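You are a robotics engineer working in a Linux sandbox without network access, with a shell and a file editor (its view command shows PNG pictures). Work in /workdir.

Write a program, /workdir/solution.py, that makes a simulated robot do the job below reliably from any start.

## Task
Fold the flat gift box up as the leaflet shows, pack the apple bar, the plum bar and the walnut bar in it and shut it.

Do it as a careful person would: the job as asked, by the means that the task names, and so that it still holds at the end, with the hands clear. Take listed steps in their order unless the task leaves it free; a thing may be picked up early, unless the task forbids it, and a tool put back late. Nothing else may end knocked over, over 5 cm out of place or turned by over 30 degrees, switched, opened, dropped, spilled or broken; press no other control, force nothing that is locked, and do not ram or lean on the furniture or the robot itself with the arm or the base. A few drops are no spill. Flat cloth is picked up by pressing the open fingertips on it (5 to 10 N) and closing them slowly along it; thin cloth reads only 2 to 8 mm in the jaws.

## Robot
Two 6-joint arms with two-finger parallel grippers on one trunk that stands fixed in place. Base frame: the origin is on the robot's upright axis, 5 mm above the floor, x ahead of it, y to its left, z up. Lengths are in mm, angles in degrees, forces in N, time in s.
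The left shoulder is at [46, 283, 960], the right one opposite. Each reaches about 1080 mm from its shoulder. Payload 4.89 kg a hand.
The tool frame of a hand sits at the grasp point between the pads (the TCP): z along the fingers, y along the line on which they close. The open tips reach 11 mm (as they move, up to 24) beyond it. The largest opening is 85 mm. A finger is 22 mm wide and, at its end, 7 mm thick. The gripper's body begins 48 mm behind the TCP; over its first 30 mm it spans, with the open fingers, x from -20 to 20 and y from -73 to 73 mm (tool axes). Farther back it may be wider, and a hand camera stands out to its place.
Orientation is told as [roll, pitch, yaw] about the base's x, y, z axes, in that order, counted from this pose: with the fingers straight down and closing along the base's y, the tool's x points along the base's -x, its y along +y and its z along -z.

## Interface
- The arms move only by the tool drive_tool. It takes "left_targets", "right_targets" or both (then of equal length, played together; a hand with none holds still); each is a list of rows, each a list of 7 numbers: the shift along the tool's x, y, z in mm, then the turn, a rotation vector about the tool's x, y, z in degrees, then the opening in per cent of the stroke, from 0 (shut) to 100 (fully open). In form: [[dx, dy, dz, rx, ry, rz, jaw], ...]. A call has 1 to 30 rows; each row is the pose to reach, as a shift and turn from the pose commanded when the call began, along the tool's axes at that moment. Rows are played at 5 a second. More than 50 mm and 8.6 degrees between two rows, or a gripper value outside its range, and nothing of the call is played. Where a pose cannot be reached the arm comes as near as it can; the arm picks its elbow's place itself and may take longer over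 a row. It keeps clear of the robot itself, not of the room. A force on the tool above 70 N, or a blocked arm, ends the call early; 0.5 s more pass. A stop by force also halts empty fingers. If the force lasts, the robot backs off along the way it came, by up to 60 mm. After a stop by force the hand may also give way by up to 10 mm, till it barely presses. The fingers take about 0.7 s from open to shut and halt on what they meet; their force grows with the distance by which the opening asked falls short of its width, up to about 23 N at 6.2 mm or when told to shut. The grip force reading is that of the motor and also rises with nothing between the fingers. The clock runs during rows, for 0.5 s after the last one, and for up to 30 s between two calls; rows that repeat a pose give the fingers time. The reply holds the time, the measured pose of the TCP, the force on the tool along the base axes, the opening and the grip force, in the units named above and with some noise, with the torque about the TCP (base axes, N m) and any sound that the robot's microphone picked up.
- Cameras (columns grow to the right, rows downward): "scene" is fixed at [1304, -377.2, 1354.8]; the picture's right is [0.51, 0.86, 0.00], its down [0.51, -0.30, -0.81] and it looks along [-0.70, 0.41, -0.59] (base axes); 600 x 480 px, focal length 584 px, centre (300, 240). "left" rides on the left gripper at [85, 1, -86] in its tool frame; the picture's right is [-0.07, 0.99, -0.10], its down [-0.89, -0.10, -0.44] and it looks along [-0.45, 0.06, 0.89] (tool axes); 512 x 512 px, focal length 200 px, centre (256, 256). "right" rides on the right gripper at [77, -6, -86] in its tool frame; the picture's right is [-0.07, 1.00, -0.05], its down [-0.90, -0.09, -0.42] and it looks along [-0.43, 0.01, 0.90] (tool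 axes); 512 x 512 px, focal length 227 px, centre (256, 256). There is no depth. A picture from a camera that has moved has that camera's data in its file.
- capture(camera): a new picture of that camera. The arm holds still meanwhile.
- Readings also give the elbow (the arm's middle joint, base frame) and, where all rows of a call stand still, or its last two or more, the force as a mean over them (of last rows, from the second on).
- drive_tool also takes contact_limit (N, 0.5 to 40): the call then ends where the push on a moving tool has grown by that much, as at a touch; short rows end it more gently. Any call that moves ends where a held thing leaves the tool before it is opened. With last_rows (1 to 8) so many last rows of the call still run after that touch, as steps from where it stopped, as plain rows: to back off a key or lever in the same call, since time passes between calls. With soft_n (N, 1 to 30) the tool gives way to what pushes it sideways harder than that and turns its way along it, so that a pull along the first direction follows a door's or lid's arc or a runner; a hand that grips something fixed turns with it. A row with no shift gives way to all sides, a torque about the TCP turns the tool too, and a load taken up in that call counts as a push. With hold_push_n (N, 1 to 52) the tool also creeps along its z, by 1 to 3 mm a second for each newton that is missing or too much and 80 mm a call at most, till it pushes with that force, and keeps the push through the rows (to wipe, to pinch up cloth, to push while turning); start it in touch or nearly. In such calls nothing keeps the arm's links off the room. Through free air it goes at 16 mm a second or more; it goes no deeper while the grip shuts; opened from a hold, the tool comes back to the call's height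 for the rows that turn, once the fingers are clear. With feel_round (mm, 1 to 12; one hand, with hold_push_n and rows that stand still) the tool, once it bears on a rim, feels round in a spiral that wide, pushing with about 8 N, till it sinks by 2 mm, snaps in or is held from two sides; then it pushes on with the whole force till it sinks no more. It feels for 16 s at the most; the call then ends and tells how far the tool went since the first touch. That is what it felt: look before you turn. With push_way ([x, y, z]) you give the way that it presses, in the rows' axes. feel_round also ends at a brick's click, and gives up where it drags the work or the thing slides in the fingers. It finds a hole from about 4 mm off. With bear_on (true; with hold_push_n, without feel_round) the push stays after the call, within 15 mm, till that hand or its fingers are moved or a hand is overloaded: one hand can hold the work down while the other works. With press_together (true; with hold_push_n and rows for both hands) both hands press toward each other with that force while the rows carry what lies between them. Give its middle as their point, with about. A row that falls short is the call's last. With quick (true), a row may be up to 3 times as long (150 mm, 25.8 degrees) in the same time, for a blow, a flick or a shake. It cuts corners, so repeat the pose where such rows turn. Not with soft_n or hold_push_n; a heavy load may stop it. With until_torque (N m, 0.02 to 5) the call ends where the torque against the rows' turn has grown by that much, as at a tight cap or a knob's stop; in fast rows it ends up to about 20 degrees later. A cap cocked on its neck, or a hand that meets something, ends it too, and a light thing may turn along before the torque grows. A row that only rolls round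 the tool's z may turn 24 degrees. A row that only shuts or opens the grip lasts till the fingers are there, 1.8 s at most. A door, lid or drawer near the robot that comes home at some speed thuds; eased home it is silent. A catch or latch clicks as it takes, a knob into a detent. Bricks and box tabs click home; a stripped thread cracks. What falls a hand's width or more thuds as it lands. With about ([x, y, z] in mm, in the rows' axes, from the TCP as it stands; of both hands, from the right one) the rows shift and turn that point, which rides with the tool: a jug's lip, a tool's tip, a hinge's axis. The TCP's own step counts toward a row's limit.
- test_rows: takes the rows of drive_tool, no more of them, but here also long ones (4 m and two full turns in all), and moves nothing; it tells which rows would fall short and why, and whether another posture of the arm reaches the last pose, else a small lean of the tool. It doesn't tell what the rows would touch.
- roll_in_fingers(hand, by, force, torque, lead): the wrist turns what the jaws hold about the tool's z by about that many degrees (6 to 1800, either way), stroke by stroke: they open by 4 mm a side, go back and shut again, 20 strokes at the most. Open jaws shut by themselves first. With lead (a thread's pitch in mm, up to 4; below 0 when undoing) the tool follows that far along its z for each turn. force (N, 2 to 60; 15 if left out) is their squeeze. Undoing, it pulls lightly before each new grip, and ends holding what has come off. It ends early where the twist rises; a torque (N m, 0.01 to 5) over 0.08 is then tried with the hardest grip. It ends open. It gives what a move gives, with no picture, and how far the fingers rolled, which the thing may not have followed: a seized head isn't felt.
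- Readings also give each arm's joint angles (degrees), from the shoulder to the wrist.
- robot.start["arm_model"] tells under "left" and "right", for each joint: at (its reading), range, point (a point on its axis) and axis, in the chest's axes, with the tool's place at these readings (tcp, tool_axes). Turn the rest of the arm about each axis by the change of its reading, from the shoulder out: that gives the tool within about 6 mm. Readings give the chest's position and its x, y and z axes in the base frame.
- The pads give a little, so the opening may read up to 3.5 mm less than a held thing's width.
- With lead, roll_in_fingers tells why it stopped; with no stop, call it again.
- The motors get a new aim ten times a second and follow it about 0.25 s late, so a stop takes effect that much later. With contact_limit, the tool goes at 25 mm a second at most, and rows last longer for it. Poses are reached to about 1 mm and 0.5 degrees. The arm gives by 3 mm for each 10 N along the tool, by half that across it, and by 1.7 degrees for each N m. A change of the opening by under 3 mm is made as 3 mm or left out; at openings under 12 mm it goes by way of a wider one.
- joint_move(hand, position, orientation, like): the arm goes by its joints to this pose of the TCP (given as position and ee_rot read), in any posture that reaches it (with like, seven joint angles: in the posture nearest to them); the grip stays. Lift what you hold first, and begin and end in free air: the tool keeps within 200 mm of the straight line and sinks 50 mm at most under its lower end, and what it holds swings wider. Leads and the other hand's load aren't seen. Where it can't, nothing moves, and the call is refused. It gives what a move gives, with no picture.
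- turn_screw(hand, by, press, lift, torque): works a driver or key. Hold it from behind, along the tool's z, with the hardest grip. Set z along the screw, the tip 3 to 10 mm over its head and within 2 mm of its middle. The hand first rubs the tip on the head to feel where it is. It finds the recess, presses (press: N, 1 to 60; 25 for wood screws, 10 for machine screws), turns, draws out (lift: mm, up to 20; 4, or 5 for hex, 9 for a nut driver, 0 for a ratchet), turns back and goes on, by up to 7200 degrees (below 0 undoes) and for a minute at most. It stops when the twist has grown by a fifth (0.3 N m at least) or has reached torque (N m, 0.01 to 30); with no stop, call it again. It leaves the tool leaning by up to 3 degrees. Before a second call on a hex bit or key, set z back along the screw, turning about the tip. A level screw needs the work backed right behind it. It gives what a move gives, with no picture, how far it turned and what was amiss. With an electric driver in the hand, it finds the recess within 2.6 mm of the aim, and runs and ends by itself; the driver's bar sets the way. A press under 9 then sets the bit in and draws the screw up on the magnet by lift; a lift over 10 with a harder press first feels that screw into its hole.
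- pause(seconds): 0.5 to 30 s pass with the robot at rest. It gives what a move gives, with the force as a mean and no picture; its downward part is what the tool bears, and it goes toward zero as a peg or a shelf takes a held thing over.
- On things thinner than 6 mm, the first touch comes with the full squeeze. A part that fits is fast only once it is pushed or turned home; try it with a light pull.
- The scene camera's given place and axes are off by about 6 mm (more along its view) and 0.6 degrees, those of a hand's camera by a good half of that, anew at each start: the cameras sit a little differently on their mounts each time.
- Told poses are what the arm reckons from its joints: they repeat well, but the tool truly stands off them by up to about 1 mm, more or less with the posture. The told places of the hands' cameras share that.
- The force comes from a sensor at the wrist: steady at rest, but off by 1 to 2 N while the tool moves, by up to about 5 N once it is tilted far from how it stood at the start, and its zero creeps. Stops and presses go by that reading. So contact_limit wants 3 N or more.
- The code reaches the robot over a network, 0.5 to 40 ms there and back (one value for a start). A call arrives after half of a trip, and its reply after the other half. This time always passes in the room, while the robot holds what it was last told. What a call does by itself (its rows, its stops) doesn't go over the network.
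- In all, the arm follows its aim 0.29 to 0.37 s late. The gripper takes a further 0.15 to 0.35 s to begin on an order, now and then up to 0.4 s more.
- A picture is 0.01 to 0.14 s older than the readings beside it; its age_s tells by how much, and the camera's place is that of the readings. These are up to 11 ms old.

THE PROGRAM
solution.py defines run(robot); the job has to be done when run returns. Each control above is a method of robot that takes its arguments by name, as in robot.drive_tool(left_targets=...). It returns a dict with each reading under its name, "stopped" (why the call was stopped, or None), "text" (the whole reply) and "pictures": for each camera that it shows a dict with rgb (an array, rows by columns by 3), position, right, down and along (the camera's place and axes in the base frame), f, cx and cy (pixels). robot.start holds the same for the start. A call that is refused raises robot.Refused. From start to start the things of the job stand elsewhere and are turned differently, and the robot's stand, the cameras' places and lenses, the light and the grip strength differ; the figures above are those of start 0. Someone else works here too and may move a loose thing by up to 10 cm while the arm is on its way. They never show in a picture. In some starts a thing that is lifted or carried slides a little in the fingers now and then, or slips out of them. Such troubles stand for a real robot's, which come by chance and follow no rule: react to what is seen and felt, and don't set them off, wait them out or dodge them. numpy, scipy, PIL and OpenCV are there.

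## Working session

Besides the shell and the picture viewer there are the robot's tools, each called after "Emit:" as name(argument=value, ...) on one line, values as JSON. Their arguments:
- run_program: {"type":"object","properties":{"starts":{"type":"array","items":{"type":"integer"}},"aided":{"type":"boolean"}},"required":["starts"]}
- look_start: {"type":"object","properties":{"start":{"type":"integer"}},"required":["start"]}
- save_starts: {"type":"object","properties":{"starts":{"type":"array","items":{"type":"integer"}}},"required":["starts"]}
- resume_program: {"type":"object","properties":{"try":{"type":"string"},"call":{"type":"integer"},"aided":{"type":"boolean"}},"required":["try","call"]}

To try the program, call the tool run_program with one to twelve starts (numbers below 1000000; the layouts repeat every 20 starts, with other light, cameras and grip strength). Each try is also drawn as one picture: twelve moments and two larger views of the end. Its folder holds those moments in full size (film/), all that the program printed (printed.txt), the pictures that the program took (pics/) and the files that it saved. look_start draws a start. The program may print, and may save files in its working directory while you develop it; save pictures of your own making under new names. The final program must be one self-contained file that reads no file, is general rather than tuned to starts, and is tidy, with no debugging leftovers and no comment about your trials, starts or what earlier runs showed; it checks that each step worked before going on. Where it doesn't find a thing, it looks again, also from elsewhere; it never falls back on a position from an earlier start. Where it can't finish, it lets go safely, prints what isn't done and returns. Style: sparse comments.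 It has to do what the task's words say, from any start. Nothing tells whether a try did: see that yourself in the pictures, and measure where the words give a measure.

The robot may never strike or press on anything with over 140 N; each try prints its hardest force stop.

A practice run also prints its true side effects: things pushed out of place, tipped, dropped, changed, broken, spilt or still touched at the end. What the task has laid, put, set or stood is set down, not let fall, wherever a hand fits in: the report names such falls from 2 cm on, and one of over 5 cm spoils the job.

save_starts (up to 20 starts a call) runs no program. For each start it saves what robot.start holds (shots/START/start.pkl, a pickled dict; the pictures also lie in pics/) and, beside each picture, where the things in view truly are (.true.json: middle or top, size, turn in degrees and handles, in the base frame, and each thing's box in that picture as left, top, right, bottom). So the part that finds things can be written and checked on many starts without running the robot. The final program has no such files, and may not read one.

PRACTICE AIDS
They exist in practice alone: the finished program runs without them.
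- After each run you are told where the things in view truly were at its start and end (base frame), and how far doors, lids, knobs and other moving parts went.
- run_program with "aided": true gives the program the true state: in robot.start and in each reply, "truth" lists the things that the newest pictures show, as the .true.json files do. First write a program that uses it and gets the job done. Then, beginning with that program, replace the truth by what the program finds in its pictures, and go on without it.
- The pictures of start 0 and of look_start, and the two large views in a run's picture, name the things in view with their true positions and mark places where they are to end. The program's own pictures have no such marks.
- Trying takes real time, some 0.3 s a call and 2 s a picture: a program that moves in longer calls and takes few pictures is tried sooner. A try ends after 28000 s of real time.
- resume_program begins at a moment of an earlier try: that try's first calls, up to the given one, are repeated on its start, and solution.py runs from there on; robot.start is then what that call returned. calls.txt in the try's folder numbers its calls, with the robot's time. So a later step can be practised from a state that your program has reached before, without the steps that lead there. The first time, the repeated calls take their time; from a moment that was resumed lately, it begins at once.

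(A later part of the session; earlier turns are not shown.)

Emit:
run_program(starts=[82,102,68,71,72,75,86,70,64,79,85,67], aided=true)

```text
start 82: the program ran to its end; ended at 665 s after 386 calls; force stops 0; side effects: none; picture: runs/060_start82/film.png
truly, at the start (base frame, mm): flat gift box middle [625.0, -230.0, 751.0], turned 85.0 degrees; apple bar middle [457.0, -8.0, 759.0], turned 15.0 degrees; flat gift box inside top [623.0, -229.0, 753.0], turned 85.0 degrees; plum bar middle [604.0, -49.0, 759.0], turned -26.0 degrees; walnut bar middle [853.0, -88.0, 759.0], turned -36.0 degrees; leaflet middle [658.0, 130.0, 882.0], turned -14.0 degrees; flat gift box left back ear middle [506.0, -325.0, 751.0], turned to 0.0 degrees (shut 90.0, open 0.0); flat gift box left side middle [616.0, -335.0, 751.0], turned to 0.0 degrees (shut 90.0, open 0.0); flat gift box right back ear middle [524.0, -115.0, 751.0], turned to 0.0 degrees (shut 90.0, open 0.0); flat gift box left lid wing middle [398.0, -306.0, 751.0], turned to 0.0 degrees (shut 90.0, open 0.0); flat gift box left front ear middle [728.0, -344.0, 751.0], turned to -0.0 degrees (shut 90.0, open 0.0); flat gift box right side middle [634.0, -124.0, 751.0], turned to 0.0 degrees (shut 90.0, open 0.0); flat gift box back wall middle [514.0, -220.0, 751.0], turned to -0.0 degrees (shut 90.0, open 0.0); flat gift box right lid wing middle [414.0, -116.0, 751.0], turned to 0.0 degrees (shut 90.0, open 0.0); flat gift box lid middle [409.0, -211.0, 751.0], turned to 0.0 degrees (shut 90.0, open 0.0); flat gift box front wall middle [735.0, -239.0, 751.0], turned to -0.0 degrees (shut 90.0, open 0.0)
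truly, at the end (base frame, mm): flat gift box left lid wing middle [551.0, -303.0, 781.0], turned to 87.7 degrees (shut 90.0, open 0.0); flat gift box left side middle [552.0, -307.0, 775.0], turned to 89.6 degrees (shut 90.0, open 0.0); flat gift box lid middle [566.0, -227.0, 800.0], turned to 89.9 degrees (shut 90.0, open 0.0); flat gift box back wall middle [486.0, -208.0, 775.0], turned to 89.9 degrees (shut 90.0, open 0.0); flat gift box wall top middle [652.0, -247.0, 799.0], turned to 88.6 degrees (shut 90.0, open 0.0); leaflet middle [658.0, 130.0, 882.0], turned -14.0 degrees; flat gift box lid flap middle [645.0, -245.0, 780.0], turned to 90.2 degrees (shut 90.0, open 0.0); flat gift box inner wall middle [648.0, -246.0, 776.0], turned to 90.6 degrees (shut 90.0, open 0.0)
truly, parts that move: flat gift box left back ear turns from 90 (shut) to 0 (open) degrees: 0 at the start, -53.8 to 161.3 on the way, 92 at the end; flat gift box left side turns from 90 (shut) to 0 (open) degrees: 0 at the start, 0 to 153.3 on the way, 89.6 at the end; flat gift box right back ear turns from 90 (shut) to 0 (open) degrees: 0 at the start, -54.5 to 161.2 on the way, 90.9 at the end; flat gift box left lid wing turns from 90 (shut) to 0 (open) degrees: 0 at the start, 0 to 141.9 on the way, 87.7 at the end; flat gift box left front ear turns from 90 (shut) to 0 (open) degrees: -0 at the start, -53.9 to 154.1 on the way, 89.6 at the end; flat gift box right side turns from 90 (shut) to 0 (open) degrees: 0 at the start, 0 to 153.5 on the way, 90.4 at the end; flat gift box back wall turns from 90 (shut) to 0 (open) degrees: -0 at the start, -0.4 to 90.6 on the way, 89.9 at the end; flat gift box right lid wing turns from 90 (shut) to 0 (open) degrees: 0 at the start, 0 to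 142.6 on the way, 87.9 at the end

start 102: the program ran to its end; ended at 708 s after 437 calls; force stops 0; side effects: none; picture: runs/060_start102/film.png
truly, at the start (base frame, mm): flat gift box middle [625.0, -230.0, 751.0], turned 85.0 degrees; apple bar middle [457.0, -8.0, 759.0], turned 15.0 degrees; flat gift box inside top [623.0, -229.0, 753.0], turned 85.0 degrees; plum bar middle [604.0, -49.0, 759.0], turned -26.0 degrees; walnut bar middle [853.0, -88.0, 759.0], turned -36.0 degrees; leaflet middle [658.0, 130.0, 882.0], turned -14.0 degrees; flat gift box left back ear middle [506.0, -325.0, 751.0], turned to 0.0 degrees (shut 90.0, open 0.0); flat gift box left lid wing middle [398.0, -306.0, 751.0], turned to 0.0 degrees (shut 90.0, open 0.0); flat gift box left side middle [616.0, -335.0, 751.0], turned to 0.0 degrees (shut 90.0, open 0.0); flat gift box back wall middle [514.0, -220.0, 751.0], turned to -0.0 degrees (shut 90.0, open 0.0); flat gift box lid middle [409.0, -211.0, 751.0], turned to 0.0 degrees (shut 90.0, open 0.0); flat gift box left front ear middle [728.0, -344.0, 751.0], turned to -0.0 degrees (shut 90.0, open 0.0); flat gift box lid flap middle [309.0, -203.0, 751.0], turned to -0.0 degrees (shut 90.0, open 0.0); flat gift box right back ear middle [524.0, -115.0, 751.0], turned to 0.0 degrees (shut 90.0, open 0.0); flat gift box right lid wing middle [414.0, -116.0, 751.0], turned to 0.0 degrees (shut 90.0, open 0.0); flat gift box front wall middle [735.0, -239.0, 751.0], turned to -0.0 degrees (shut 90.0, open 0.0)
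truly, at the end (base frame, mm): flat gift box left lid wing middle [540.0, -300.0, 780.0], turned to 87.9 degrees (shut 90.0, open 0.0); flat gift box left side middle [540.0, -304.0, 775.0], turned to 90.4 degrees (shut 90.0, open 0.0); flat gift box lid middle [570.0, -228.0, 799.0], turned to 89.9 degrees (shut 90.0, open 0.0); flat gift box wall top middle [650.0, -265.0, 800.0], turned to 85.7 degrees (shut 90.0, open 0.0); flat gift box back wall middle [495.0, -194.0, 775.0], turned to 90.4 degrees (shut 90.0, open 0.0); flat gift box lid flap middle [643.0, -262.0, 779.0], turned to 90.3 degrees (shut 90.0, open 0.0); flat gift box inner wall middle [646.0, -263.0, 776.0], turned to 93.4 degrees (shut 90.0, open 0.0); flat gift box front wall middle [653.0, -266.0, 775.0], turned to 89.4 degrees (shut 90.0, open 0.0); leaflet middle [658.0, 130.0, 882.0], turned -14.0 degrees
truly, parts that move: flat gift box left back ear turns from 90 (shut) to 0 (open) degrees: 0 at the start, -59.6 to 162.5 on the way, 91.5 at the end; flat gift box left lid wing turns from 90 (shut) to 0 (open) degrees: 0 at the start, 0 to 142.6 on the way, 87.9 at the end; flat gift box left side turns from 90 (shut) to 0 (open) degrees: 0 at the start, 0 to 155 on the way, 90.4 at the end; flat gift box back wall turns from 90 (shut) to 0 (open) degrees: -0 at the start, -0.2 to 90.5 on the way, 90.4 at the end; flat gift box lid turns from 90 (shut) to 0 (open) degrees: 0 at the start, -1.6 to 89.9 on the way, 89.9 at the end; flat gift box left front ear turns from 90 (shut) to 0 (open) degrees: -0 at the start, -59.7 to 153.3 on the way, 89.6 at the end; flat gift box lid flap turns from 90 (shut) to 0 (open) degrees: -0 at the start, -0 to 138.2 on the way, 90.3 at the end; flat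 gift box right back ear turns from 90 (shut) to 0 (open) degrees: 0 at the start, -56.4 to 162.3 on the way, 90.1 at the end

start 68: the program ran to its end; ended at 685 s after 384 calls; force stops 0; side effects: none; picture: runs/060_start68/film.png
truly, at the start (base frame, mm): flat gift box middle [423.0, -217.0, 748.0], turned -105.0 degrees; apple bar middle [453.0, 5.0, 756.0], turned 150.0 degrees; flat gift box inside top [425.0, -218.0, 750.0], turned -105.0 degrees; plum bar middle [786.0, -59.0, 756.0], turned 142.0 degrees; walnut bar middle [618.0, -29.0, 756.0], turned -169.0 degrees; leaflet middle [599.0, 164.0, 879.0], turned -16.0 degrees; flat gift box right lid wing middle [610.0, -366.0, 748.0], turned to 0.0 degrees (shut 90.0, open 0.0); flat gift box lid middle [632.0, -273.0, 748.0], turned to 0.0 degrees (shut 90.0, open 0.0); flat gift box right back ear middle [502.0, -348.0, 748.0], turned to 0.0 degrees (shut 90.0, open 0.0); flat gift box lid flap middle [729.0, -299.0, 748.0], turned to 0.0 degrees (shut 90.0, open 0.0); flat gift box back wall middle [530.0, -246.0, 748.0], turned to -0.0 degrees (shut 90.0, open 0.0); flat gift box left lid wing middle [660.0, -182.0, 748.0], turned to 0.0 degrees (shut 90.0, open 0.0); flat gift box right side middle [396.0, -319.0, 748.0], turned to 0.0 degrees (shut 90.0, open 0.0); flat gift box left back ear middle [557.0, -144.0, 748.0], turned to 0.0 degrees (shut 90.0, open 0.0); flat gift box left side middle [450.0, -115.0, 748.0], turned to 0.0 degrees (shut 90.0, open 0.0); flat gift box left front ear middle [342.0, -86.0, 748.0], turned to -0.0 degrees (shut 90.0, open 0.0)
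truly, at the end (base frame, mm): flat gift box inside top [486.0, -213.0, 750.0], turned -101.0 degrees; flat gift box right lid wing middle [471.0, -290.0, 777.0], turned to 87.9 degrees (shut 90.0, open 0.0); flat gift box right side middle [469.0, -293.0, 772.0], turned to 90.3 degrees (shut 90.0, open 0.0); leaflet middle [599.0, 164.0, 879.0], turned -16.0 degrees; flat gift box lid middle [489.0, -214.0, 796.0], turned to 90.3 degrees (shut 90.0, open 0.0); flat gift box wall top middle [402.0, -198.0, 796.0], turned to 90.3 degrees (shut 90.0, open 0.0); flat gift box lid flap middle [409.0, -199.0, 776.0], turned to 89.9 degrees (shut 90.0, open 0.0); flat gift box inner wall middle [406.0, -198.0, 773.0], turned to 88.9 degrees (shut 90.0, open 0.0); flat gift box front wall middle [399.0, -197.0, 772.0], turned to 89.4 degrees (shut 90.0, open 0.0); flat gift box back wall middle [569.0, -229.0, 772.0], turned to 90.1 degrees (shut 90.0, open 0.0)
truly, parts that move: flat gift box right lid wing turns from 90 (shut) to 0 (open) degrees: 0 at the start, 0 to 140.8 on the way, 87.9 at the end; flat gift box lid turns from 90 (shut) to 0 (open) degrees: 0 at the start, -1.3 to 90.3 on the way, 90.3 at the end; flat gift box right back ear turns from 90 (shut) to 0 (open) degrees: 0 at the start, -59.2 to 160.7 on the way, 90.6 at the end; flat gift box lid flap turns from 90 (shut) to 0 (open) degrees: 0 at the start, 0 to 138.6 on the way, 89.9 at the end; flat gift box back wall turns from 90 (shut) to 0 (open) degrees: -0 at the start, -0.1 to 90.5 on the way, 90.1 at the end; flat gift box left lid wing turns from 90 (shut) to 0 (open) degrees: 0 at the start, 0 to 139.6 on the way, 87.8 at the end; flat gift box right side turns from 90 (shut) to 0 (open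) degrees: 0 at the start, 0 to 154.8 on the way, 90.3 at the end; flat gift box left back ear turns from 90 (shut) to 0 (open) degrees: 0 at the start, -51.7 to 161.8 on the way, 91.3 at the end

start 71: the program ran to its end; ended at 661 s after 377 calls; force stops 0; side effects: none; picture: runs/060_start71/film.png
truly, at the start (base frame, mm): flat gift box middle [548.0, -312.0, 738.0], turned -100.0 degrees; apple bar middle [699.0, -55.0, 745.0], turned -141.0 degrees; flat gift box inside top [549.0, -313.0, 740.0], turned -100.0 degrees; plum bar middle [512.0, -19.0, 745.0], turned 166.0 degrees; walnut bar middle [909.0, -127.0, 745.0], turned 55.0 degrees; leaflet middle [672.0, 117.0, 869.0], turned -8.0 degrees; flat gift box right side middle [530.0, -417.0, 738.0], turned to 0.0 degrees (shut 90.0, open 0.0); flat gift box front wall middle [439.0, -294.0, 738.0], turned to -0.0 degrees (shut 90.0, open 0.0); flat gift box right front ear middle [419.0, -397.0, 738.0], turned to -0.0 degrees (shut 90.0, open 0.0); flat gift box wall top middle [412.0, -289.0, 738.0], turned to -0.0 degrees (shut 90.0, open 0.0); flat gift box back wall middle [657.0, -331.0, 738.0], turned to -0.0 degrees (shut 90.0, open 0.0); flat gift box left side middle [566.0, -208.0, 738.0], turned to 0.0 degrees (shut 90.0, open 0.0); flat gift box right back ear middle [639.0, -435.0, 738.0], turned to 0.0 degrees (shut 90.0, open 0.0); flat gift box inner wall middle [385.0, -284.0, 738.0], turned to 0.0 degrees (shut 90.0, open 0.0); flat gift box left front ear middle [455.0, -189.0, 738.0], turned to -0.0 degrees (shut 90.0, open 0.0); flat gift box left back ear middle [674.0, -227.0, 738.0], turned to 0.0 degrees (shut 90.0, open 0.0)
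truly, at the end (base frame, mm): flat gift box inside top [454.0, -253.0, 740.0], turned -113.0 degrees; flat gift box right lid wing middle [424.0, -325.0, 767.0], turned to 87.9 degrees (shut 90.0, open 0.0); flat gift box right side middle [421.0, -328.0, 762.0], turned to 90.1 degrees (shut 90.0, open 0.0); flat gift box lid middle [456.0, -254.0, 785.0], turned to 90.3 degrees (shut 90.0, open 0.0); flat gift box back wall middle [532.0, -286.0, 762.0], turned to 90.3 degrees (shut 90.0, open 0.0); flat gift box wall top middle [375.0, -220.0, 786.0], turned to 88.5 degrees (shut 90.0, open 0.0); flat gift box inner wall middle [378.0, -222.0, 763.0], turned to 90.7 degrees (shut 90.0, open 0.0); flat gift box front wall middle [372.0, -219.0, 762.0], turned to 89.4 degrees (shut 90.0, open 0.0); flat gift box left lid wing middle [483.0, -181.0, 767.0], turned to 87.9 degrees (shut 90.0, open 0.0); flat gift box left side middle [483.0, -177.0, 762.0], turned to 90.4 degrees (shut 90.0, open 0.0)
truly, parts that move: flat gift box right side turns from 90 (shut) to 0 (open) degrees: 0 at the start, 0 to 154 on the way, 90.1 at the end; flat gift box front wall turns from 90 (shut) to 0 (open) degrees: -0 at the start, -0 to 90.7 on the way, 89.4 at the end; flat gift box right front ear turns from 90 (shut) to 0 (open) degrees: -0 at the start, -56.4 to 153.9 on the way, 89.6 at the end; flat gift box wall top turns from 90 (shut) to 0 (open) degrees: -0 at the start, -0 to 93.7 on the way, 88.5 at the end; flat gift box back wall turns from 90 (shut) to 0 (open) degrees: -0 at the start, -0.1 to 90.6 on the way, 90.3 at the end; flat gift box left side turns from 90 (shut) to 0 (open) degrees: 0 at the start, 0 to 153.5 on the way, 90.4 at the end; flat gift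 box right back ear turns from 90 (shut) to 0 (open) degrees: 0 at the start, -56.4 to 162.1 on the way, 91.4 at the end; flat gift box inner wall turns from 90 (shut) to 0 (open) degrees: 0 at the start, 0 to 125.5 on the way, 90.7 at the end

start 72: the program ran to its end; ended at 652 s after 386 calls; force stops 0; side effects: none; picture: runs/060_start72/film.png
truly, at the start (base frame, mm): flat gift box middle [610.0, -245.0, 744.0], turned -109.0 degrees; apple bar middle [818.0, -75.0, 751.0], turned -115.0 degrees; flat gift box inside top [612.0, -246.0, 746.0], turned -109.0 degrees; plum bar middle [682.0, -20.0, 751.0], turned 2.0 degrees; walnut bar middle [483.0, -17.0, 751.0], turned 86.0 degrees; leaflet middle [709.0, 132.0, 875.0], turned -6.0 degrees; flat gift box right front ear middle [470.0, -308.0, 744.0], turned to -0.0 degrees (shut 90.0, open 0.0); flat gift box right side middle [576.0, -345.0, 744.0], turned to 0.0 degrees (shut 90.0, open 0.0); flat gift box front wall middle [506.0, -209.0, 744.0], turned to -0.0 degrees (shut 90.0, open 0.0); flat gift box wall top middle [480.0, -200.0, 744.0], turned to -0.0 degrees (shut 90.0, open 0.0); flat gift box inner wall middle [454.0, -191.0, 744.0], turned to 0.0 degrees (shut 90.0, open 0.0); flat gift box right back ear middle [680.0, -381.0, 744.0], turned to 0.0 degrees (shut 90.0, open 0.0); flat gift box back wall middle [715.0, -282.0, 744.0], turned to -0.0 degrees (shut 90.0, open 0.0); flat gift box left front ear middle [539.0, -109.0, 744.0], turned to -0.0 degrees (shut 90.0, open 0.0); flat gift box left side middle [645.0, -146.0, 744.0], turned to 0.0 degrees (shut 90.0, open 0.0); flat gift box right lid wing middle [786.0, -408.0, 744.0], turned to 0.0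 degrees (shut 90.0, open 0.0)
truly, at the end (base frame, mm): flat gift box inside top [500.0, -270.0, 746.0], turned -111.0 degrees; flat gift box right lid wing middle [472.0, -342.0, 773.0], turned to 87.9 degrees (shut 90.0, open 0.0); flat gift box right side middle [469.0, -345.0, 768.0], turned to 90.4 degrees (shut 90.0, open 0.0); flat gift box lid middle [503.0, -271.0, 791.0], turned to 90.7 degrees (shut 90.0, open 0.0); flat gift box wall top middle [421.0, -239.0, 792.0], turned to 88.6 degrees (shut 90.0, open 0.0); flat gift box back wall middle [579.0, -301.0, 768.0], turned to 90.0 degrees (shut 90.0, open 0.0); flat gift box lid flap middle [427.0, -242.0, 771.0], turned to 89.5 degrees (shut 90.0, open 0.0); flat gift box inner wall middle [424.0, -240.0, 769.0], turned to 90.6 degrees (shut 90.0, open 0.0); flat gift box front wall middle [418.0, -238.0, 768.0], turned to 89.4 degrees (shut 90.0, open 0.0); flat gift box left lid wing middle [529.0, -198.0, 773.0], turned to 88.0 degrees (shut 90.0, open 0.0); flat gift box left side middle [528.0, -194.0, 768.0], turned to 90.7 degrees (shut 90.0, open 0.0)
truly, parts that move: flat gift box right front ear turns from 90 (shut) to 0 (open) degrees: -0 at the start, -60.4 to 154 on the way, 89.6 at the end; flat gift box right side turns from 90 (shut) to 0 (open) degrees: 0 at the start, 0 to 155.2 on the way, 90.4 at the end; flat gift box front wall turns from 90 (shut) to 0 (open) degrees: -0 at the start, -0 to 90.6 on the way, 89.4 at the end; flat gift box wall top turns from 90 (shut) to 0 (open) degrees: -0 at the start, -0 to 93.7 on the way, 88.6 at the end; flat gift box inner wall turns from 90 (shut) to 0 (open) degrees: 0 at the start, 0 to 128 on the way, 90.6 at the end; flat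 gift box right back ear turns from 90 (shut) to 0 (open) degrees: 0 at the start, -60.4 to 163.4 on the way, 92.3 at the end; flat gift box back wall turns from 90 (shut) to 0 (open) degrees: -0 at the start, -0.1 to 90.6 on the way, 90 at the end; flat gift box left front ear turns from 90 (shut) to 0 (open) degrees: -0 at the start, -58.1 to 152.6 on the way, 89.6 at the end

start 75: the program ran to its end; ended at 685 s after 391 calls; force stops 0; side effects: none; picture: runs/060_start75/film.png
truly, at the start (base frame, mm): flat gift box middle [377.0, -64.0, 739.0], turned -73.0 degrees; apple bar middle [513.0, 144.0, 746.0], turned -164.0 degrees; flat gift box inside top [379.0, -64.0, 740.0], turned -73.0 degrees; plum bar middle [781.0, 73.0, 746.0], turned 79.0 degrees; walnut bar middle [628.0, 162.0, 746.0], turned -177.0 degrees; leaflet middle [511.0, 327.0, 870.0], turned 1.0 degrees; flat gift box left back ear middle [452.0, 69.0, 739.0], turned to 0.0 degrees (shut 90.0, open 0.0); flat gift box left lid wing middle [560.0, 91.0, 739.0], turned to 0.0 degrees (shut 90.0, open 0.0); flat gift box left side middle [347.0, 37.0, 739.0], turned to 0.0 degrees (shut 90.0, open 0.0); flat gift box right back ear middle [513.0, -133.0, 739.0], turned to 0.0 degrees (shut 90.0, open 0.0); flat gift box right lid wing middle [615.0, -92.0, 739.0], turned to 0.0 degrees (shut 90.0, open 0.0); flat gift box back wall middle [483.0, -32.0, 739.0], turned to -0.0 degrees (shut 90.0, open 0.0); flat gift box lid middle [584.0, -2.0, 739.0], turned to 0.0 degrees (shut 90.0, open 0.0); flat gift box right side middle [408.0, -165.0, 739.0], turned to 0.0 degrees (shut 90.0, open 0.0); flat gift box lid flap middle [681.0, 27.0, 739.0], turned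 to 0.0 degrees (shut 90.0, open 0.0); flat gift box left front ear middle [239.0, 4.0, 739.0], turned to -0.0 degrees (shut 90.0, open 0.0)
truly, at the end (base frame, mm): leaflet middle [511.0, 327.0, 870.0], turned 1.0 degrees; flat gift box wall top middle [466.0, -159.0, 787.0], turned to 90.5 degrees (shut 90.0, open 0.0)
truly, parts that move: flat gift box left back ear turns from 90 (shut) to 0 (open) degrees: 0 at the start, -63.7 to 162.4 on the way, 90.1 at the end; flat gift box left lid wing turns from 90 (shut) to 0 (open) degrees: 0 at the start, 0 to 142.9 on the way, 87.9 at the end; flat gift box left side turns from 90 (shut) to 0 (open) degrees: 0 at the start, 0 to 156.2 on the way, 90.3 at the end; flat gift box right back ear turns from 90 (shut) to 0 (open) degrees: 0 at the start, -52.1 to 162.6 on the way, 92.9 at the end; flat gift box right lid wing turns from 90 (shut) to 0 (open) degrees: 0 at the start, 0 to 139.7 on the way, 87.9 at the end; flat gift box back wall turns from 90 (shut) to 0 (open) degrees: -0 at the start, -0.2 to 90.5 on the way, 90.2 at the end; flat gift box lid turns from 90 (shut) to 0 (open) degrees: 0 at the start, -1.1 to 89.4 on the way, 89.4 at the end; flat gift box right side turns from 90 (shut) to 0 (open) degrees: 0 at the start, 0 to 152.8 on the way, 90.1 at the end

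start 86: the program ran to its end; ended at 633 s after 369 calls; force stops 0; side effects: none; picture: runs/060_start86/film.png
truly, at the start (base frame, mm): flat gift box middle [668.0, -134.0, 737.0], turned 68.0 degrees; apple bar middle [897.0, -22.0, 744.0], turned -99.0 degrees; flat gift box inside top [666.0, -133.0, 738.0], turned 68.0 degrees; plum bar middle [528.0, 188.0, 744.0], turned -37.0 degrees; walnut bar middle [678.0, 126.0, 744.0], turned -175.0 degrees; flat gift box left back ear middle [526.0, -189.0, 737.0], turned to 0.0 degrees (shut 90.0, open 0.0); flat gift box left side middle [628.0, -231.0, 737.0], turned to 0.0 degrees (shut 90.0, open 0.0); flat gift box left lid wing middle [429.0, -139.0, 737.0], turned to 0.0 degrees (shut 90.0, open 0.0); flat gift box back wall middle [565.0, -92.0, 737.0], turned to -0.0 degrees (shut 90.0, open 0.0); leaflet middle [793.0, 275.0, 868.0], turned -32.0 degrees; flat gift box lid middle [468.0, -52.0, 737.0], turned to 0.0 degrees (shut 90.0, open 0.0); flat gift box right lid wing middle [501.0, 38.0, 737.0], turned to 0.0 degrees (shut 90.0, open 0.0); flat gift box left front ear middle [732.0, -274.0, 737.0], turned to -0.0 degrees (shut 90.0, open 0.0); flat gift box right back ear middle [606.0, 6.0, 737.0], turned to 0.0 degrees (shut 90.0, open 0.0); flat gift box lid flap middle [374.0, -14.0, 737.0], turned to 0.0 degrees (shut 90.0, open 0.0); flat gift box front wall middle [770.0, -176.0, 737.0], turned to -0.0 degrees (shut 90.0, open 0.0)
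truly, at the end (base frame, mm): 
truly, parts that move: flat gift box left back ear turns from 90 (shut) to 0 (open) degrees: 0 at the start, -61.3 to 161.8 on the way, 91.5 at the end; flat gift box left side turns from 90 (shut) to 0 (open) degrees: 0 at the start, 0 to 155.5 on the way, 89.9 at the end; flat gift box left lid wing turns from 90 (shut) to 0 (open) degrees: 0 at the start, 0 to 143 on the way, 87.8 at the end; flat gift box back wall turns from 90 (shut) to 0 (open) degrees: -0 at the start, -1 to 90.5 on the way, 90.5 at the end; flat gift box lid turns from 90 (shut) to 0 (open) degrees: 0 at the start, -1.3 to 90 on the way, 90 at the end; flat gift box right lid wing turns from 90 (shut) to 0 (open) degrees: 0 at the start, 0 to 144.2 on the way, 87.9 at the end; flat gift box left front ear turns from 90 (shut) to 0 (open) degrees: -0 at the start, -61.4 to 154.6 on the way, 89.6 at the end; flat gift box right back ear turns from 90 (shut) to 0 (open) degrees: 0 at the start, -48.1 to 160.9 on the way, 90.1 at the end

start 70: the program ran to its end; ended at 691 s after 385 calls; force stops 0; side effects: none; picture: runs/060_start70/film.png
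truly, at the start (base frame, mm): flat gift box middle [672.0, -142.0, 737.0], turned -50.0 degrees; apple bar middle [774.0, 172.0, 744.0], turned -2.0 degrees; flat gift box inside top [673.0, -141.0, 739.0], turned -50.0 degrees; plum bar middle [671.0, 85.0, 744.0], turned 11.0 degrees; walnut bar middle [463.0, 65.0, 744.0], turned -169.0 degrees; flat gift box left front ear middle [518.0, -135.0, 737.0], turned to -0.0 degrees (shut 90.0, open 0.0); flat gift box front wall middle [587.0, -214.0, 737.0], turned to -0.0 degrees (shut 90.0, open 0.0); flat gift box wall top middle [566.0, -232.0, 737.0], turned to -0.0 degrees (shut 90.0, open 0.0); flat gift box inner wall middle [546.0, -249.0, 737.0], turned to 0.0 degrees (shut 90.0, open 0.0); leaflet middle [612.0, 298.0, 869.0], turned 11.0 degrees; flat gift box left side middle [603.0, -62.0, 737.0], turned to 0.0 degrees (shut 90.0, open 0.0); flat gift box right front ear middle [655.0, -295.0, 737.0], turned to -0.0 degrees (shut 90.0, open 0.0); flat gift box right side middle [740.0, -222.0, 737.0], turned to 0.0 degrees (shut 90.0, open 0.0); flat gift box left back ear middle [687.0, 10.0, 737.0], turned to 0.0 degrees (shut 90.0, open 0.0); flat gift box back wall middle [756.0, -70.0, 737.0], turned to -0.0 degrees (shut 90.0, open 0.0); flat gift box right back ear middle [824.0, -151.0, 737.0], turned to 0.0 degrees (shut 90.0, open 0.0)
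truly, at the end (base frame, mm): leaflet middle [612.0, 298.0, 869.0], turned 11.0 degrees; flat gift box right lid wing middle [546.0, -220.0, 766.0], turned to 87.8 degrees (shut 90.0, open 0.0); flat gift box right side middle [544.0, -224.0, 762.0], turned to 89.8 degrees (shut 90.0, open 0.0)
truly, parts that move: flat gift box left front ear turns from 90 (shut) to 0 (open) degrees: -0 at the start, -65.8 to 153.5 on the way, 89.6 at the end; flat gift box front wall turns from 90 (shut) to 0 (open) degrees: -0 at the start, -0 to 90.5 on the way, 89.4 at the end; flat gift box wall top turns from 90 (shut) to 0 (open) degrees: -0 at the start, -0 to 97.6 on the way, 90.7 at the end; flat gift box inner wall turns from 90 (shut) to 0 (open) degrees: 0 at the start, 0 to 110.1 on the way, 88.5 at the end; flat gift box left side turns from 90 (shut) to 0 (open) degrees: 0 at the start, 0 to 156.9 on the way, 90.6 at the end; flat gift box right front ear turns from 90 (shut) to 0 (open) degrees: -0 at the start, -52.3 to 153.1 on the way, 89.6 at the end; flat gift box right side turns from 90 (shut) to 0 (open) degrees: 0 at the start, 0 to 152.9 on the way, 89.8 at the end; flat gift box left back ear turns from 90 (shut) to 0 (open) degrees: 0 at the start, -65.7 to 163.8 on the way, 92.4 at the end

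start 64: the program ran to its end; ended at 661 s after 387 calls; force stops 0; side effects: none; picture: runs/060_start64/film.png
truly, at the start (base frame, mm): flat gift box middle [680.0, -235.0, 746.0], turned -89.0 degrees; apple bar middle [536.0, -10.0, 754.0], turned 57.0 degrees; flat gift box inside top [682.0, -235.0, 748.0], turned -89.0 degrees; plum bar middle [915.0, -20.0, 754.0], turned 91.0 degrees; walnut bar middle [814.0, -30.0, 754.0], turned 76.0 degrees; leaflet middle [654.0, 181.0, 878.0], turned -14.0 degrees; flat gift box right side middle [682.0, -340.0, 746.0], turned to 0.0 degrees (shut 90.0, open 0.0); flat gift box right front ear middle [570.0, -343.0, 746.0], turned to -0.0 degrees (shut 90.0, open 0.0); flat gift box right back ear middle [792.0, -338.0, 746.0], turned to 0.0 degrees (shut 90.0, open 0.0); flat gift box front wall middle [569.0, -237.0, 746.0], turned to -0.0 degrees (shut 90.0, open 0.0); flat gift box back wall middle [791.0, -232.0, 746.0], turned to -0.0 degrees (shut 90.0, open 0.0); flat gift box wall top middle [542.0, -238.0, 746.0], turned to -0.0 degrees (shut 90.0, open 0.0); flat gift box right lid wing middle [901.0, -326.0, 746.0], turned to 0.0 degrees (shut 90.0, open 0.0); flat gift box inner wall middle [515.0, -238.0, 746.0], turned to 0.0 degrees (shut 90.0, open 0.0); flat gift box lid middle [896.0, -230.0, 746.0], turned to 0.0 degrees (shut 90.0, open 0.0); flat gift box left side middle [677.0, -129.0, 746.0], turned to 0.0 degrees (shut 90.0, open 0.0)
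truly, at the end (base frame, mm): flat gift box right lid wing middle [518.0, -294.0, 776.0], turned to 87.9 degrees (shut 90.0, open 0.0); flat gift box right side middle [516.0, -297.0, 771.0], turned to 90.1 degrees (shut 90.0, open 0.0); flat gift box wall top middle [446.0, -204.0, 795.0], turned to 88.3 degrees (shut 90.0, open 0.0); flat gift box lid middle [534.0, -218.0, 794.0], turned to 90.3 degrees (shut 90.0, open 0.0); leaflet middle [654.0, 181.0, 878.0], turned -14.0 degrees; flat gift box lid flap middle [453.0, -205.0, 774.0], turned to 89.8 degrees (shut 90.0, open 0.0); flat gift box inner wall middle [450.0, -204.0, 771.0], turned to 90.8 degrees (shut 90.0, open 0.0); flat gift box front wall middle [443.0, -203.0, 771.0], turned to 89.4 degrees (shut 90.0, open 0.0); flat gift box back wall middle [614.0, -231.0, 771.0], turned to 89.9 degrees (shut 90.0, open 0.0)
truly, parts that move: flat gift box right side turns from 90 (shut) to 0 (open) degrees: 0 at the start, 0 to 154.9 on the way, 90.1 at the end; flat gift box right front ear turns from 90 (shut) to 0 (open) degrees: -0 at the start, -59.3 to 153.1 on the way, 89.6 at the end; flat gift box right back ear turns from 90 (shut) to 0 (open) degrees: 0 at the start, -59.3 to 160.2 on the way, 90.3 at the end; flat gift box front wall turns from 90 (shut) to 0 (open) degrees: -0 at the start, -0 to 90.6 on the way, 89.4 at the end; flat gift box back wall turns from 90 (shut) to 0 (open) degrees: -0 at the start, -0.1 to 90.5 on the way, 89.9 at the end; flat gift box wall top turns from 90 (shut) to 0 (open) degrees: -0 at the start, -0.2 to 93.8 on the way, 88.3 at the end; flat gift box right lid wing turns from 90 (shut) to 0 (open) degrees: 0 at the start, 0 to 143.3 on the way, 87.9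 at the end; flat gift box inner wall turns from 90 (shut) to 0 (open) degrees: 0 at the start, 0 to 127.9 on the way, 90.8 at the end

start 79: the program ran to its end; ended at 636 s after 359 calls; force stops 0; side effects: none; picture: runs/060_start79/film.png
truly, at the start (base frame, mm): flat gift box middle [658.0, 47.0, 747.0], turned -93.0 degrees; apple bar middle [444.0, 226.0, 755.0], turned -5.0 degrees; flat gift box inside top [659.0, 46.0, 749.0], turned -93.0 degrees; plum bar middle [606.0, 258.0, 755.0], turned 56.0 degrees; walnut bar middle [835.0, 303.0, 755.0], turned -179.0 degrees; leaflet middle [605.0, 422.0, 879.0], turned 12.0 degrees; flat gift box left front ear middle [551.0, 157.0, 747.0], turned to -0.0 degrees (shut 90.0, open 0.0); flat gift box right front ear middle [540.0, -53.0, 747.0], turned to -0.0 degrees (shut 90.0, open 0.0); flat gift box front wall middle [547.0, 52.0, 747.0], turned to -0.0 degrees (shut 90.0, open 0.0); flat gift box right side middle [653.0, -59.0, 747.0], turned to 0.0 degrees (shut 90.0, open 0.0); flat gift box wall top middle [520.0, 53.0, 747.0], turned to -0.0 degrees (shut 90.0, open 0.0); flat gift box inner wall middle [493.0, 55.0, 747.0], turned to 0.0 degrees (shut 90.0, open 0.0); flat gift box left side middle [663.0, 152.0, 747.0], turned to 0.0 degrees (shut 90.0, open 0.0); flat gift box right back ear middle [763.0, -64.0, 747.0], turned to 0.0 degrees (shut 90.0, open 0.0); flat gift box back wall middle [768.0, 41.0, 747.0], turned to -0.0 degrees (shut 90.0, open 0.0); flat gift box left back ear middle [773.0, 146.0, 747.0], turned to 0.0 degrees (shut 90.0, open 0.0)
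truly, at the end (base frame, mm): leaflet middle [605.0, 422.0, 879.0], turned 12.0 degrees
truly, parts that move: flat gift box left front ear turns from 90 (shut) to 0 (open) degrees: -0 at the start, -64.3 to 152.9 on the way, 89.6 at the end; flat gift box right front ear turns from 90 (shut) to 0 (open) degrees: -0 at the start, -58.2 to 154.7 on the way, 89.6 at the end; flat gift box front wall turns from 90 (shut) to 0 (open) degrees: -0 at the start, -0 to 90.6 on the way, 89.4 at the end; flat gift box right side turns from 90 (shut) to 0 (open) degrees: 0 at the start, 0 to 154.5 on the way, 90.5 at the end; flat gift box wall top turns from 90 (shut) to 0 (open) degrees: -0 at the start, -0 to 93.8 on the way, 88.5 at the end; flat gift box inner wall turns from 90 (shut) to 0 (open) degrees: 0 at the start, 0 to 127.8 on the way, 90.6 at the end; flat gift box left side turns from 90 (shut) to 0 (open) degrees: 0 at the start, 0 to 156.4 on the way, 90.1 at the end; flat gift box right back ear turns from 90 (shut) to 0 (open) degrees: 0 at the start, -58.2 to 161.7 on the way, 91.3 at the end

start 85: the program ran to its end; ended at 765 s after 468 calls; force stops 0; side effects: none; picture: runs/060_start85/film.png
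truly, at the start (base frame, mm): flat gift box middle [480.0, -259.0, 747.0], turned -80.0 degrees; apple bar middle [624.0, -68.0, 754.0], turned -10.0 degrees; flat gift box inside top [482.0, -259.0, 749.0], turned -80.0 degrees; plum bar middle [366.0, 36.0, 754.0], turned -46.0 degrees; walnut bar middle [751.0, -66.0, 754.0], turned 123.0 degrees; leaflet middle [630.0, 150.0, 878.0], turned -8.0 degrees; flat gift box right side middle [498.0, -363.0, 747.0], turned to 0.0 degrees (shut 90.0, open 0.0); flat gift box right back ear middle [607.0, -344.0, 747.0], turned to 0.0 degrees (shut 90.0, open 0.0); flat gift box back wall middle [590.0, -240.0, 747.0], turned to -0.0 degrees (shut 90.0, open 0.0); flat gift box right front ear middle [387.0, -382.0, 747.0], turned to -0.0 degrees (shut 90.0, open 0.0); flat gift box right lid wing middle [713.0, -316.0, 747.0], turned to 0.0 degrees (shut 90.0, open 0.0); flat gift box left back ear middle [571.0, -137.0, 747.0], turned to 0.0 degrees (shut 90.0, open 0.0); flat gift box front wall middle [371.0, -278.0, 747.0], turned to -0.0 degrees (shut 90.0, open 0.0); flat gift box lid middle [694.0, -223.0, 747.0], turned to 0.0 degrees (shut 90.0, open 0.0); flat gift box wall top middle [344.0, -282.0, 747.0], turned to -0.0 degrees (shut 90.0, open 0.0); flat gift box left lid wing middle [681.0, -128.0, 747.0], turned to 0.0 degrees (shut 90.0, open 0.0)
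truly, at the end (base frame, mm): flat gift box right lid wing middle [499.0, -350.0, 776.0], turned to 87.9 degrees (shut 90.0, open 0.0); flat gift box right side middle [496.0, -352.0, 771.0], turned to 90.2 degrees (shut 90.0, open 0.0); flat gift box lid middle [533.0, -280.0, 795.0], turned to 90.0 degrees (shut 90.0, open 0.0); flat gift box wall top middle [452.0, -244.0, 795.0], turned to 88.7 degrees (shut 90.0, open 0.0); flat gift box lid flap middle [459.0, -247.0, 775.0], turned to 90.2 degrees (shut 90.0, open 0.0); flat gift box inner wall middle [456.0, -246.0, 772.0], turned to 90.4 degrees (shut 90.0, open 0.0); flat gift box front wall middle [449.0, -243.0, 771.0], turned to 89.4 degrees (shut 90.0, open 0.0); flat gift box back wall middle [608.0, -312.0, 771.0], turned to 90.3 degrees (shut 90.0, open 0.0); leaflet middle [630.0, 150.0, 878.0], turned -8.0 degrees; flat gift box left lid wing middle [562.0, -207.0, 776.0], turned to 87.9 degrees (shut 90.0, open 0.0); flat gift box left side middle [562.0, -203.0, 771.0], turned to 90.3 degrees (shut 90.0, open 0.0)
truly, parts that move: flat gift box right side turns from 90 (shut) to 0 (open) degrees: 0 at the start, 0 to 154.9 on the way, 90.2 at the end; flat gift box right back ear turns from 90 (shut) to 0 (open) degrees: 0 at the start, -59.2 to 159.9 on the way, 90.1 at the end; flat gift box back wall turns from 90 (shut) to 0 (open) degrees: -0 at the start, -0.7 to 90.5 on the way, 90.3 at the end; flat gift box right front ear turns from 90 (shut) to 0 (open) degrees: -0 at the start, -59.3 to 152.5 on the way, 89.6 at the end; flat gift box right lid wing turns from 90 (shut) to 0 (open) degrees: 0 at the start, 0 to 141.3 on the way, 87.9 at the end; flat gift box left back ear turns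 from 90 (shut) to 0 (open) degrees: 0 at the start, -55.6 to 163.8 on the way, 93.3 at the end; flat gift box front wall turns from 90 (shut) to 0 (open) degrees: -0 at the start, -0 to 90.6 on the way, 89.4 at the end; flat gift box lid turns from 90 (shut) to 0 (open) degrees: 0 at the start, -1.6 to 90 on the way, 90 at the end

start 67: the program ran to its end; ended at 623 s after 359 calls; force stops 0; side effects: none; picture: runs/060_start67/film.png
truly, at the start (base frame, mm): flat gift box middle [564.0, -34.0, 741.0], turned -103.0 degrees; apple bar middle [587.0, 174.0, 748.0], turned 2.0 degrees; flat gift box inside top [566.0, -34.0, 742.0], turned -103.0 degrees; plum bar middle [746.0, 202.0, 748.0], turned -117.0 degrees; walnut bar middle [494.0, 213.0, 748.0], turned 25.0 degrees; leaflet middle [554.0, 384.0, 872.0], turned 13.0 degrees; flat gift box right side middle [541.0, -137.0, 741.0], turned to 0.0 degrees (shut 90.0, open 0.0); flat gift box right back ear middle [648.0, -161.0, 741.0], turned to 0.0 degrees (shut 90.0, open 0.0); flat gift box back wall middle [672.0, -58.0, 741.0], turned to -0.0 degrees (shut 90.0, open 0.0); flat gift box right lid wing middle [757.0, -175.0, 741.0], turned to 0.0 degrees (shut 90.0, open 0.0); flat gift box right front ear middle [431.0, -112.0, 741.0], turned to -0.0 degrees (shut 90.0, open 0.0); flat gift box left front ear middle [477.0, 94.0, 741.0], turned to -0.0 degrees (shut 90.0, open 0.0); flat gift box left side middle [587.0, 69.0, 741.0], turned to 0.0 degrees (shut 90.0, open 0.0); flat gift box lid middle [775.0, -81.0, 741.0], turned to 0.0 degrees (shut 90.0, open 0.0); flat gift box front wall middle [456.0, -9.0, 741.0], turned to -0.0 degrees (shut 90.0, open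 0.0); flat gift box left back ear middle [695.0, 45.0, 741.0], turned to 0.0 degrees (shut 90.0, open 0.0)
truly, at the end (base frame, mm): leaflet middle [554.0, 384.0, 872.0], turned 13.0 degrees
truly, parts that move: flat gift box right side turns from 90 (shut) to 0 (open) degrees: 0 at the start, 0 to 155.2 on the way, 89.8 at the end; flat gift box right back ear turns from 90 (shut) to 0 (open) degrees: 0 at the start, -60.3 to 163.2 on the way, 92 at the end; flat gift box back wall turns from 90 (shut) to 0 (open) degrees: -0 at the start, -0.1 to 90.6 on the way, 90.2 at the end; flat gift box right lid wing turns from 90 (shut) to 0 (open) degrees: 0 at the start, 0 to 140.8 on the way, 87.8 at the end; flat gift box right front ear turns from 90 (shut) to 0 (open) degrees: -0 at the start, -60.3 to 154.7 on the way, 89.6 at the end; flat gift box left front ear turns from 90 (shut) to 0 (open) degrees: -0 at the start, -54.4 to 153.5 on the way, 89.6 at the end; flat gift box left side turns from 90 (shut) to 0 (open) degrees: 0 at the start, 0 to 153.4 on the way, 90.2 at the end; flat gift box lid turns from 90 (shut) to 0 (open) degrees: 0 at the start, -1.4 to 90.2 on the way, 90.2 at the end
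```

```bash
cd /workdir && dev/sm 060; for s in 102 82 71; do echo == $s; grep -E "WT=|^STEP" runs/060_start$s/log.txt | sed -n '/STEP 3/,$p' | tail -22 | awk '{print $1,$2,$3}; 0' | paste -d' ' - <(grep -E "WT=|^STEP" runs/060_start$s/log.txt | sed -n '/STEP 3/,$p' | tail -22 | sed -E 's/.*(WT=[0-9]+).*/\1/; s/^STEP.*//') | tr '\n' ';'; echo; done
```

```text
18:47:05
060_start102 10 DONE IW=94 WT=85 n14 a(1,-43,13,-179d) p(-2,-8,13,-179d) w(1,43,13,179d) BW89 pry29 take14 
060_start64 10 DONE n14 a(-2,-45,12,179d) p(2,-8,12,180d) w(2,48,12,-179d) BW90 pry21 take9 
060_start67 10 DONE n14 a(0,-46,12,-179d) p(2,-10,12,0d) w(-1,42,12,-180d) BW88 pry21 take9 
060_start68 10 DONE n14 a(-0,-46,12,179d) p(-1,-9,12,179d) w(-3,41,12,0d) BW88 pry23 take9 
060_start70 10 DONE n14 a(3,-46,11,-1d) p(3,-11,11,-1d) w(-3,44,11,180d) BW90 pry28 take9  2 ease_tabs 
060_start71 10 DONE n14 a(1,-45,12,0d) p(1,-10,12,-180d) w(1,44,12,180d) BW89 pry19 take9 
060_start72 10 DONE n14 a(1,-45,12,-0d) p(1,-11,12,-0d) w(1,42,12,180d) BW89 pry20 take9 
060_start75 10 DONE n14 a(-2,-45,12,179d) p(3,-12,12,179d) w(-2,40,12,-180d) BW89 pry21 take9 
060_start79 10 DONE n14 a(1,-44,13,-2d) p(-3,-8,13,-178d) w(-0,45,13,-179d) BW90 pry22 take9 
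060_start82 10 DONE n14 a(1,-40,13,-2d) p(6,140,13,179d) w(-1,44,13,180d) BW86 pry21 take9 
060_start85 10 DONE n14 a(-2,-46,12,-0d) p(0,-11,12,-1d) w(-0,43,12,-179d) BW89 pry33 take14 
060_start86 10 DONE n14 a(-1,-43,12,-179d) p(-2,-9,12,-179d) w(3,44,12,180d) BW89 pry22 take9 
== 102
214 clamp_front 313s WT=8;215 clamp_front 316s WT=48;216 let_go 318s WT=56;217 lock_tabs 320s WT=58;220 lock_tabs 323s WT=59;222 lock_tabs 324s WT=60;224 lock_tabs 326s WT=63;225 lock_tabs 327s WT=74;226 lock_tabs 328s WT=80;229 lock_tabs 332s WT=90;230 lock_tabs 334s WT=90;231 lock_tabs 335s WT=89;STEP 4 237 ;249 drag 367s WT=87;STEP 5 268 ;STEP 6 319 ;STEP 7 344 ;STEP 8 358 ;STEP 9 370 ;381 drag 608s WT=85;STEP 10 398 ;END LS=90 LBE=92 WT=85;
== 82
161 bend_front 256s WT=14;163 bend_front 261s WT=3;173 clamp_front 277s WT=10;174 clamp_front 280s WT=46;175 let_go 281s WT=54;176 lock_tabs 284s WT=59;182 lock_tabs 290s WT=60;184 lock_tabs 292s WT=70;185 lock_tabs 293s WT=80;187 lock_tabs 296s WT=92;188 lock_tabs 297s WT=95;190 lock_tabs 300s WT=92;STEP 4 196 ;208 drag 333s WT=90;STEP 5 227 ;STEP 6 278 ;STEP 7 293 ;STEP 8 308 ;STEP 9 319 ;330 drag 560s WT=89;STEP 10 347 ;END LS=90 LBE=92 WT=89;
== 71
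155 bend_front 247s WT=12;157 bend_front 254s WT=16;159 bend_front 259s WT=5;166 clamp_front 274s WT=11;167 clamp_front 277s WT=48;168 let_go 279s WT=54;169 lock_tabs 281s WT=58;171 lock_tabs 283s WT=60;174 lock_tabs 286s WT=70;175 lock_tabs 287s WT=80;178 lock_tabs 292s WT=94;180 lock_tabs 295s WT=92;STEP 4 186 ;198 drag 330s WT=90;STEP 5 217 ;STEP 6 268 ;STEP 7 284 ;STEP 8 298 ;STEP 9 309 ;320 drag 559s WT=88;STEP 10 338 ;END LS=90 LBE=91 WT=88;
```

```bash
cd /workdir && grep -E " p\(" runs/060_start82/log.txt | tail -3 | cut -c1-170; for s in 102 85; do echo == $s; sed -n '/^STEP 6/,/^STEP 7/p' runs/060_start$s/log.txt | cut -c1-150 | head -18; done; for s in 102 85 70; do echo == $s; grep -E "^[0-9]+ (pry|<genexpr>)" runs/060_start$s/log.txt | grep -B1 genexpr | grep -v genexpr | grep pry | cut -c1-130; done
```

```text
302 release 512s r(-0.0,9.8,15.9) F(-0.6,-0.0,0.4) g40 | p(0,9,13,180d)
306 nudge 520s r(0.5,26.3,90.0) F(-0.7,-0.5,-0.1) | a(2,-40,13,-1d) p(0,-6,13,179d)
329 drag 559s r(-17.8,62.7,25.0) F(0.6,-1.3,1.4) g10 | B(6,145,3,-0d) a(8,107,13,-1d) p(6,140,13,179d) w(6,192,13,180d)
== 102
STEP 6 319 packing the apple bar
320 park 500s l(646.6,351.1,316.0) F(0.3,-0.8,-0.9) |
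321 hover 505s r(239.0,303.2,90.0) F(-0.9,-0.6,-0.6) g77 |
322 hover cap right |
   spot_bar apple 98x33 (-2.7,-0.7,-0.3)
323 take 506s r(243.3,299.5,26.7) F(0.0,-0.3,0.2) g48 | a(196,343,10,-73d)
324 take 508s r(243.5,299.6,4.5) F(-0.0,0.1,0.6) g48 | a(170,367,10,-73d)
325 take 509s r(243.5,299.6,1.9) F(-0.1,-0.0,0.8) |
326 take 511s r(243.5,299.7,4.5) F(0.1,-0.4,0.4) g47 |
327 take 512s r(243.4,299.2,85.0) F(-0.3,-0.1,-0.2) g47 |
328 hover cap left |
329 hover cap right |
330 hover cap scene |
   spot_bar apple 101x34 (-1.1,6.8,-10.0)
331 hover 518s r(164.5,362.3,89.6) F(0.1,-0.5,0.2) g76 |
332 hover cap right |
   spot_bar apple 96x33 (0.2,-0.5,-0.0)
333 take 520s r(170.3,367.2,26.7) F(-0.3,-0.3,-0.5) g48 |
== 85
STEP 6 350 packing the apple bar
351 park 562s l(-684.0,-30.3,320.8) F(-1.3,-0.5,1.5) |
352 hover 566s r(-195.5,109.2,89.3) F(1.1,0.3,0.2) g75 |
353 hover cap right |
   spot_bar apple 100x34 (0.7,-1.1,-0.3)
354 take 567s r(-196.4,113.0,26.4) F(0.4,0.4,0.5) g48 |
355 take 569s r(-196.6,113.0,4.6) F(0.6,0.1,0.4) g48 |
356 take 571s r(-196.5,112.8,2.8) F(0.7,0.6,0.7) g34 |
357 carry 575s r(0.4,-23.2,17.6) F(0.7,0.2,-0.4) g34 | a(-1,-23,24,-0d)
358 carry 576s r(0.3,-23.3,8.1) F(0.4,0.3,-0.2) g34 | a(-1,-23,14,-0d)
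359 release 578s r(0.3,-23.3,8.9) F(0.5,0.0,0.3) g41 | a(-1,-23,12,-0d)
360 release 579s r(-0.1,-23.6,93.7) F(0.4,-0.1,-0.4) g41 |
361 pack 581s r(-0.2,-23.6,101.4) F(0.5,-0.1,-0.5) g75 |
362 pack cap right |
   spot_bar apple 99x35 (-0.4,-1.7,-0.6)
363 nudge 586s r(0.1,-9.1,90.1) F(0.7,0.0,-0.6) | B(0,0,2,1d) a(-0,-40,12,1d)
364 track cap right |
365 track cap scene |
== 102
58 pry 74s r(-114.9,0.2,33.0) F(-0.4,-0.4,0.4) | LS=4
79 pry 97s r(-113.9,-0.7,33.1) F(-7.3,-1.4,2.3) | LS=56
103 pry 136s l(113.2,0.5,32.2) F(0.2,-0.2,-1.6) | RS=3
123 pry 158s l(113.9,-0.1,32.0) F(6.1,-2.5,1.7) | RS=58
191 pry 276s r(-0.5,-165.6,46.3) F(-2.4,-6.3,8.4) | IW=64 WT=9
273 pry 419s r(-110.4,230.2,31.6) F(-19.0,3.3,13.9) | B(1,-1,3,-0d,tilt1) LW=51
287 pry 445s r(-16.4,329.4,29.1) F(-2.1,18.2,12.4) | FLAP=44
310 pry 480s l(107.4,230.2,27.2) F(8.5,0.0,3.2) | RW=55
== 85
74 pry 94s l(-112.6,-44.6,32.3) F(-1.1,-0.1,0.1) | B(7,3,2,1d) LS=3
94 pry 119s l(-115.9,-43.6,36.0) F(-16.2,-1.7,11.7) | LS=51
117 pry 159s r(120.6,1.1,38.9) F(15.6,-0.5,12.3) | RS=53
188 pry 286s l(0.2,-162.8,44.9) F(-3.5,-6.5,7.0) | IW=54 WT=13
262 pry 429s r(105.3,230.3,27.3) F(0.7,0.1,-0.4) | RW=3
281 pry 451s r(109.9,231.7,31.9) F(13.9,0.6,10.2) | RW=56
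294 pry 476s r(16.4,330.4,33.8) F(2.9,11.0,9.0) | FLAP=54
318 pry 514s l(-102.8,230.4,25.8) F(-0.9,0.0,0.4) | LW=4
338 pry 540s l(-104.3,231.1,26.6) F(-8.2,2.3,2.5) | LW=58
== 70
39 pry 59s r(119.8,0.2,39.5) F(13.7,-1.2,9.8) | B(-2,1,1,-1d) RS=53
63 pry 99s l(-116.5,0.7,37.3) F(-17.1,0.6,13.8) | LS=50
133 pry 228s r(-0.0,-163.6,42.0) F(0.3,-3.5,1.3) | B(1,7,1,0d) IW=49 WT=13 FW=5
217 pry 385s r(111.0,231.3,32.0) F(16.8,1.2,11.4) | RW=50
230 pry 412s r(18.2,330.4,33.3) F(4.6,12.6,10.5) | FLAP=53
254 pry 449s l(-103.2,230.5,23.7) F(0.2,0.5,0.0) | LW=3
274 pry 476s l(-105.7,231.7,24.2) F(-7.0,2.4,3.7) | LW=59
```

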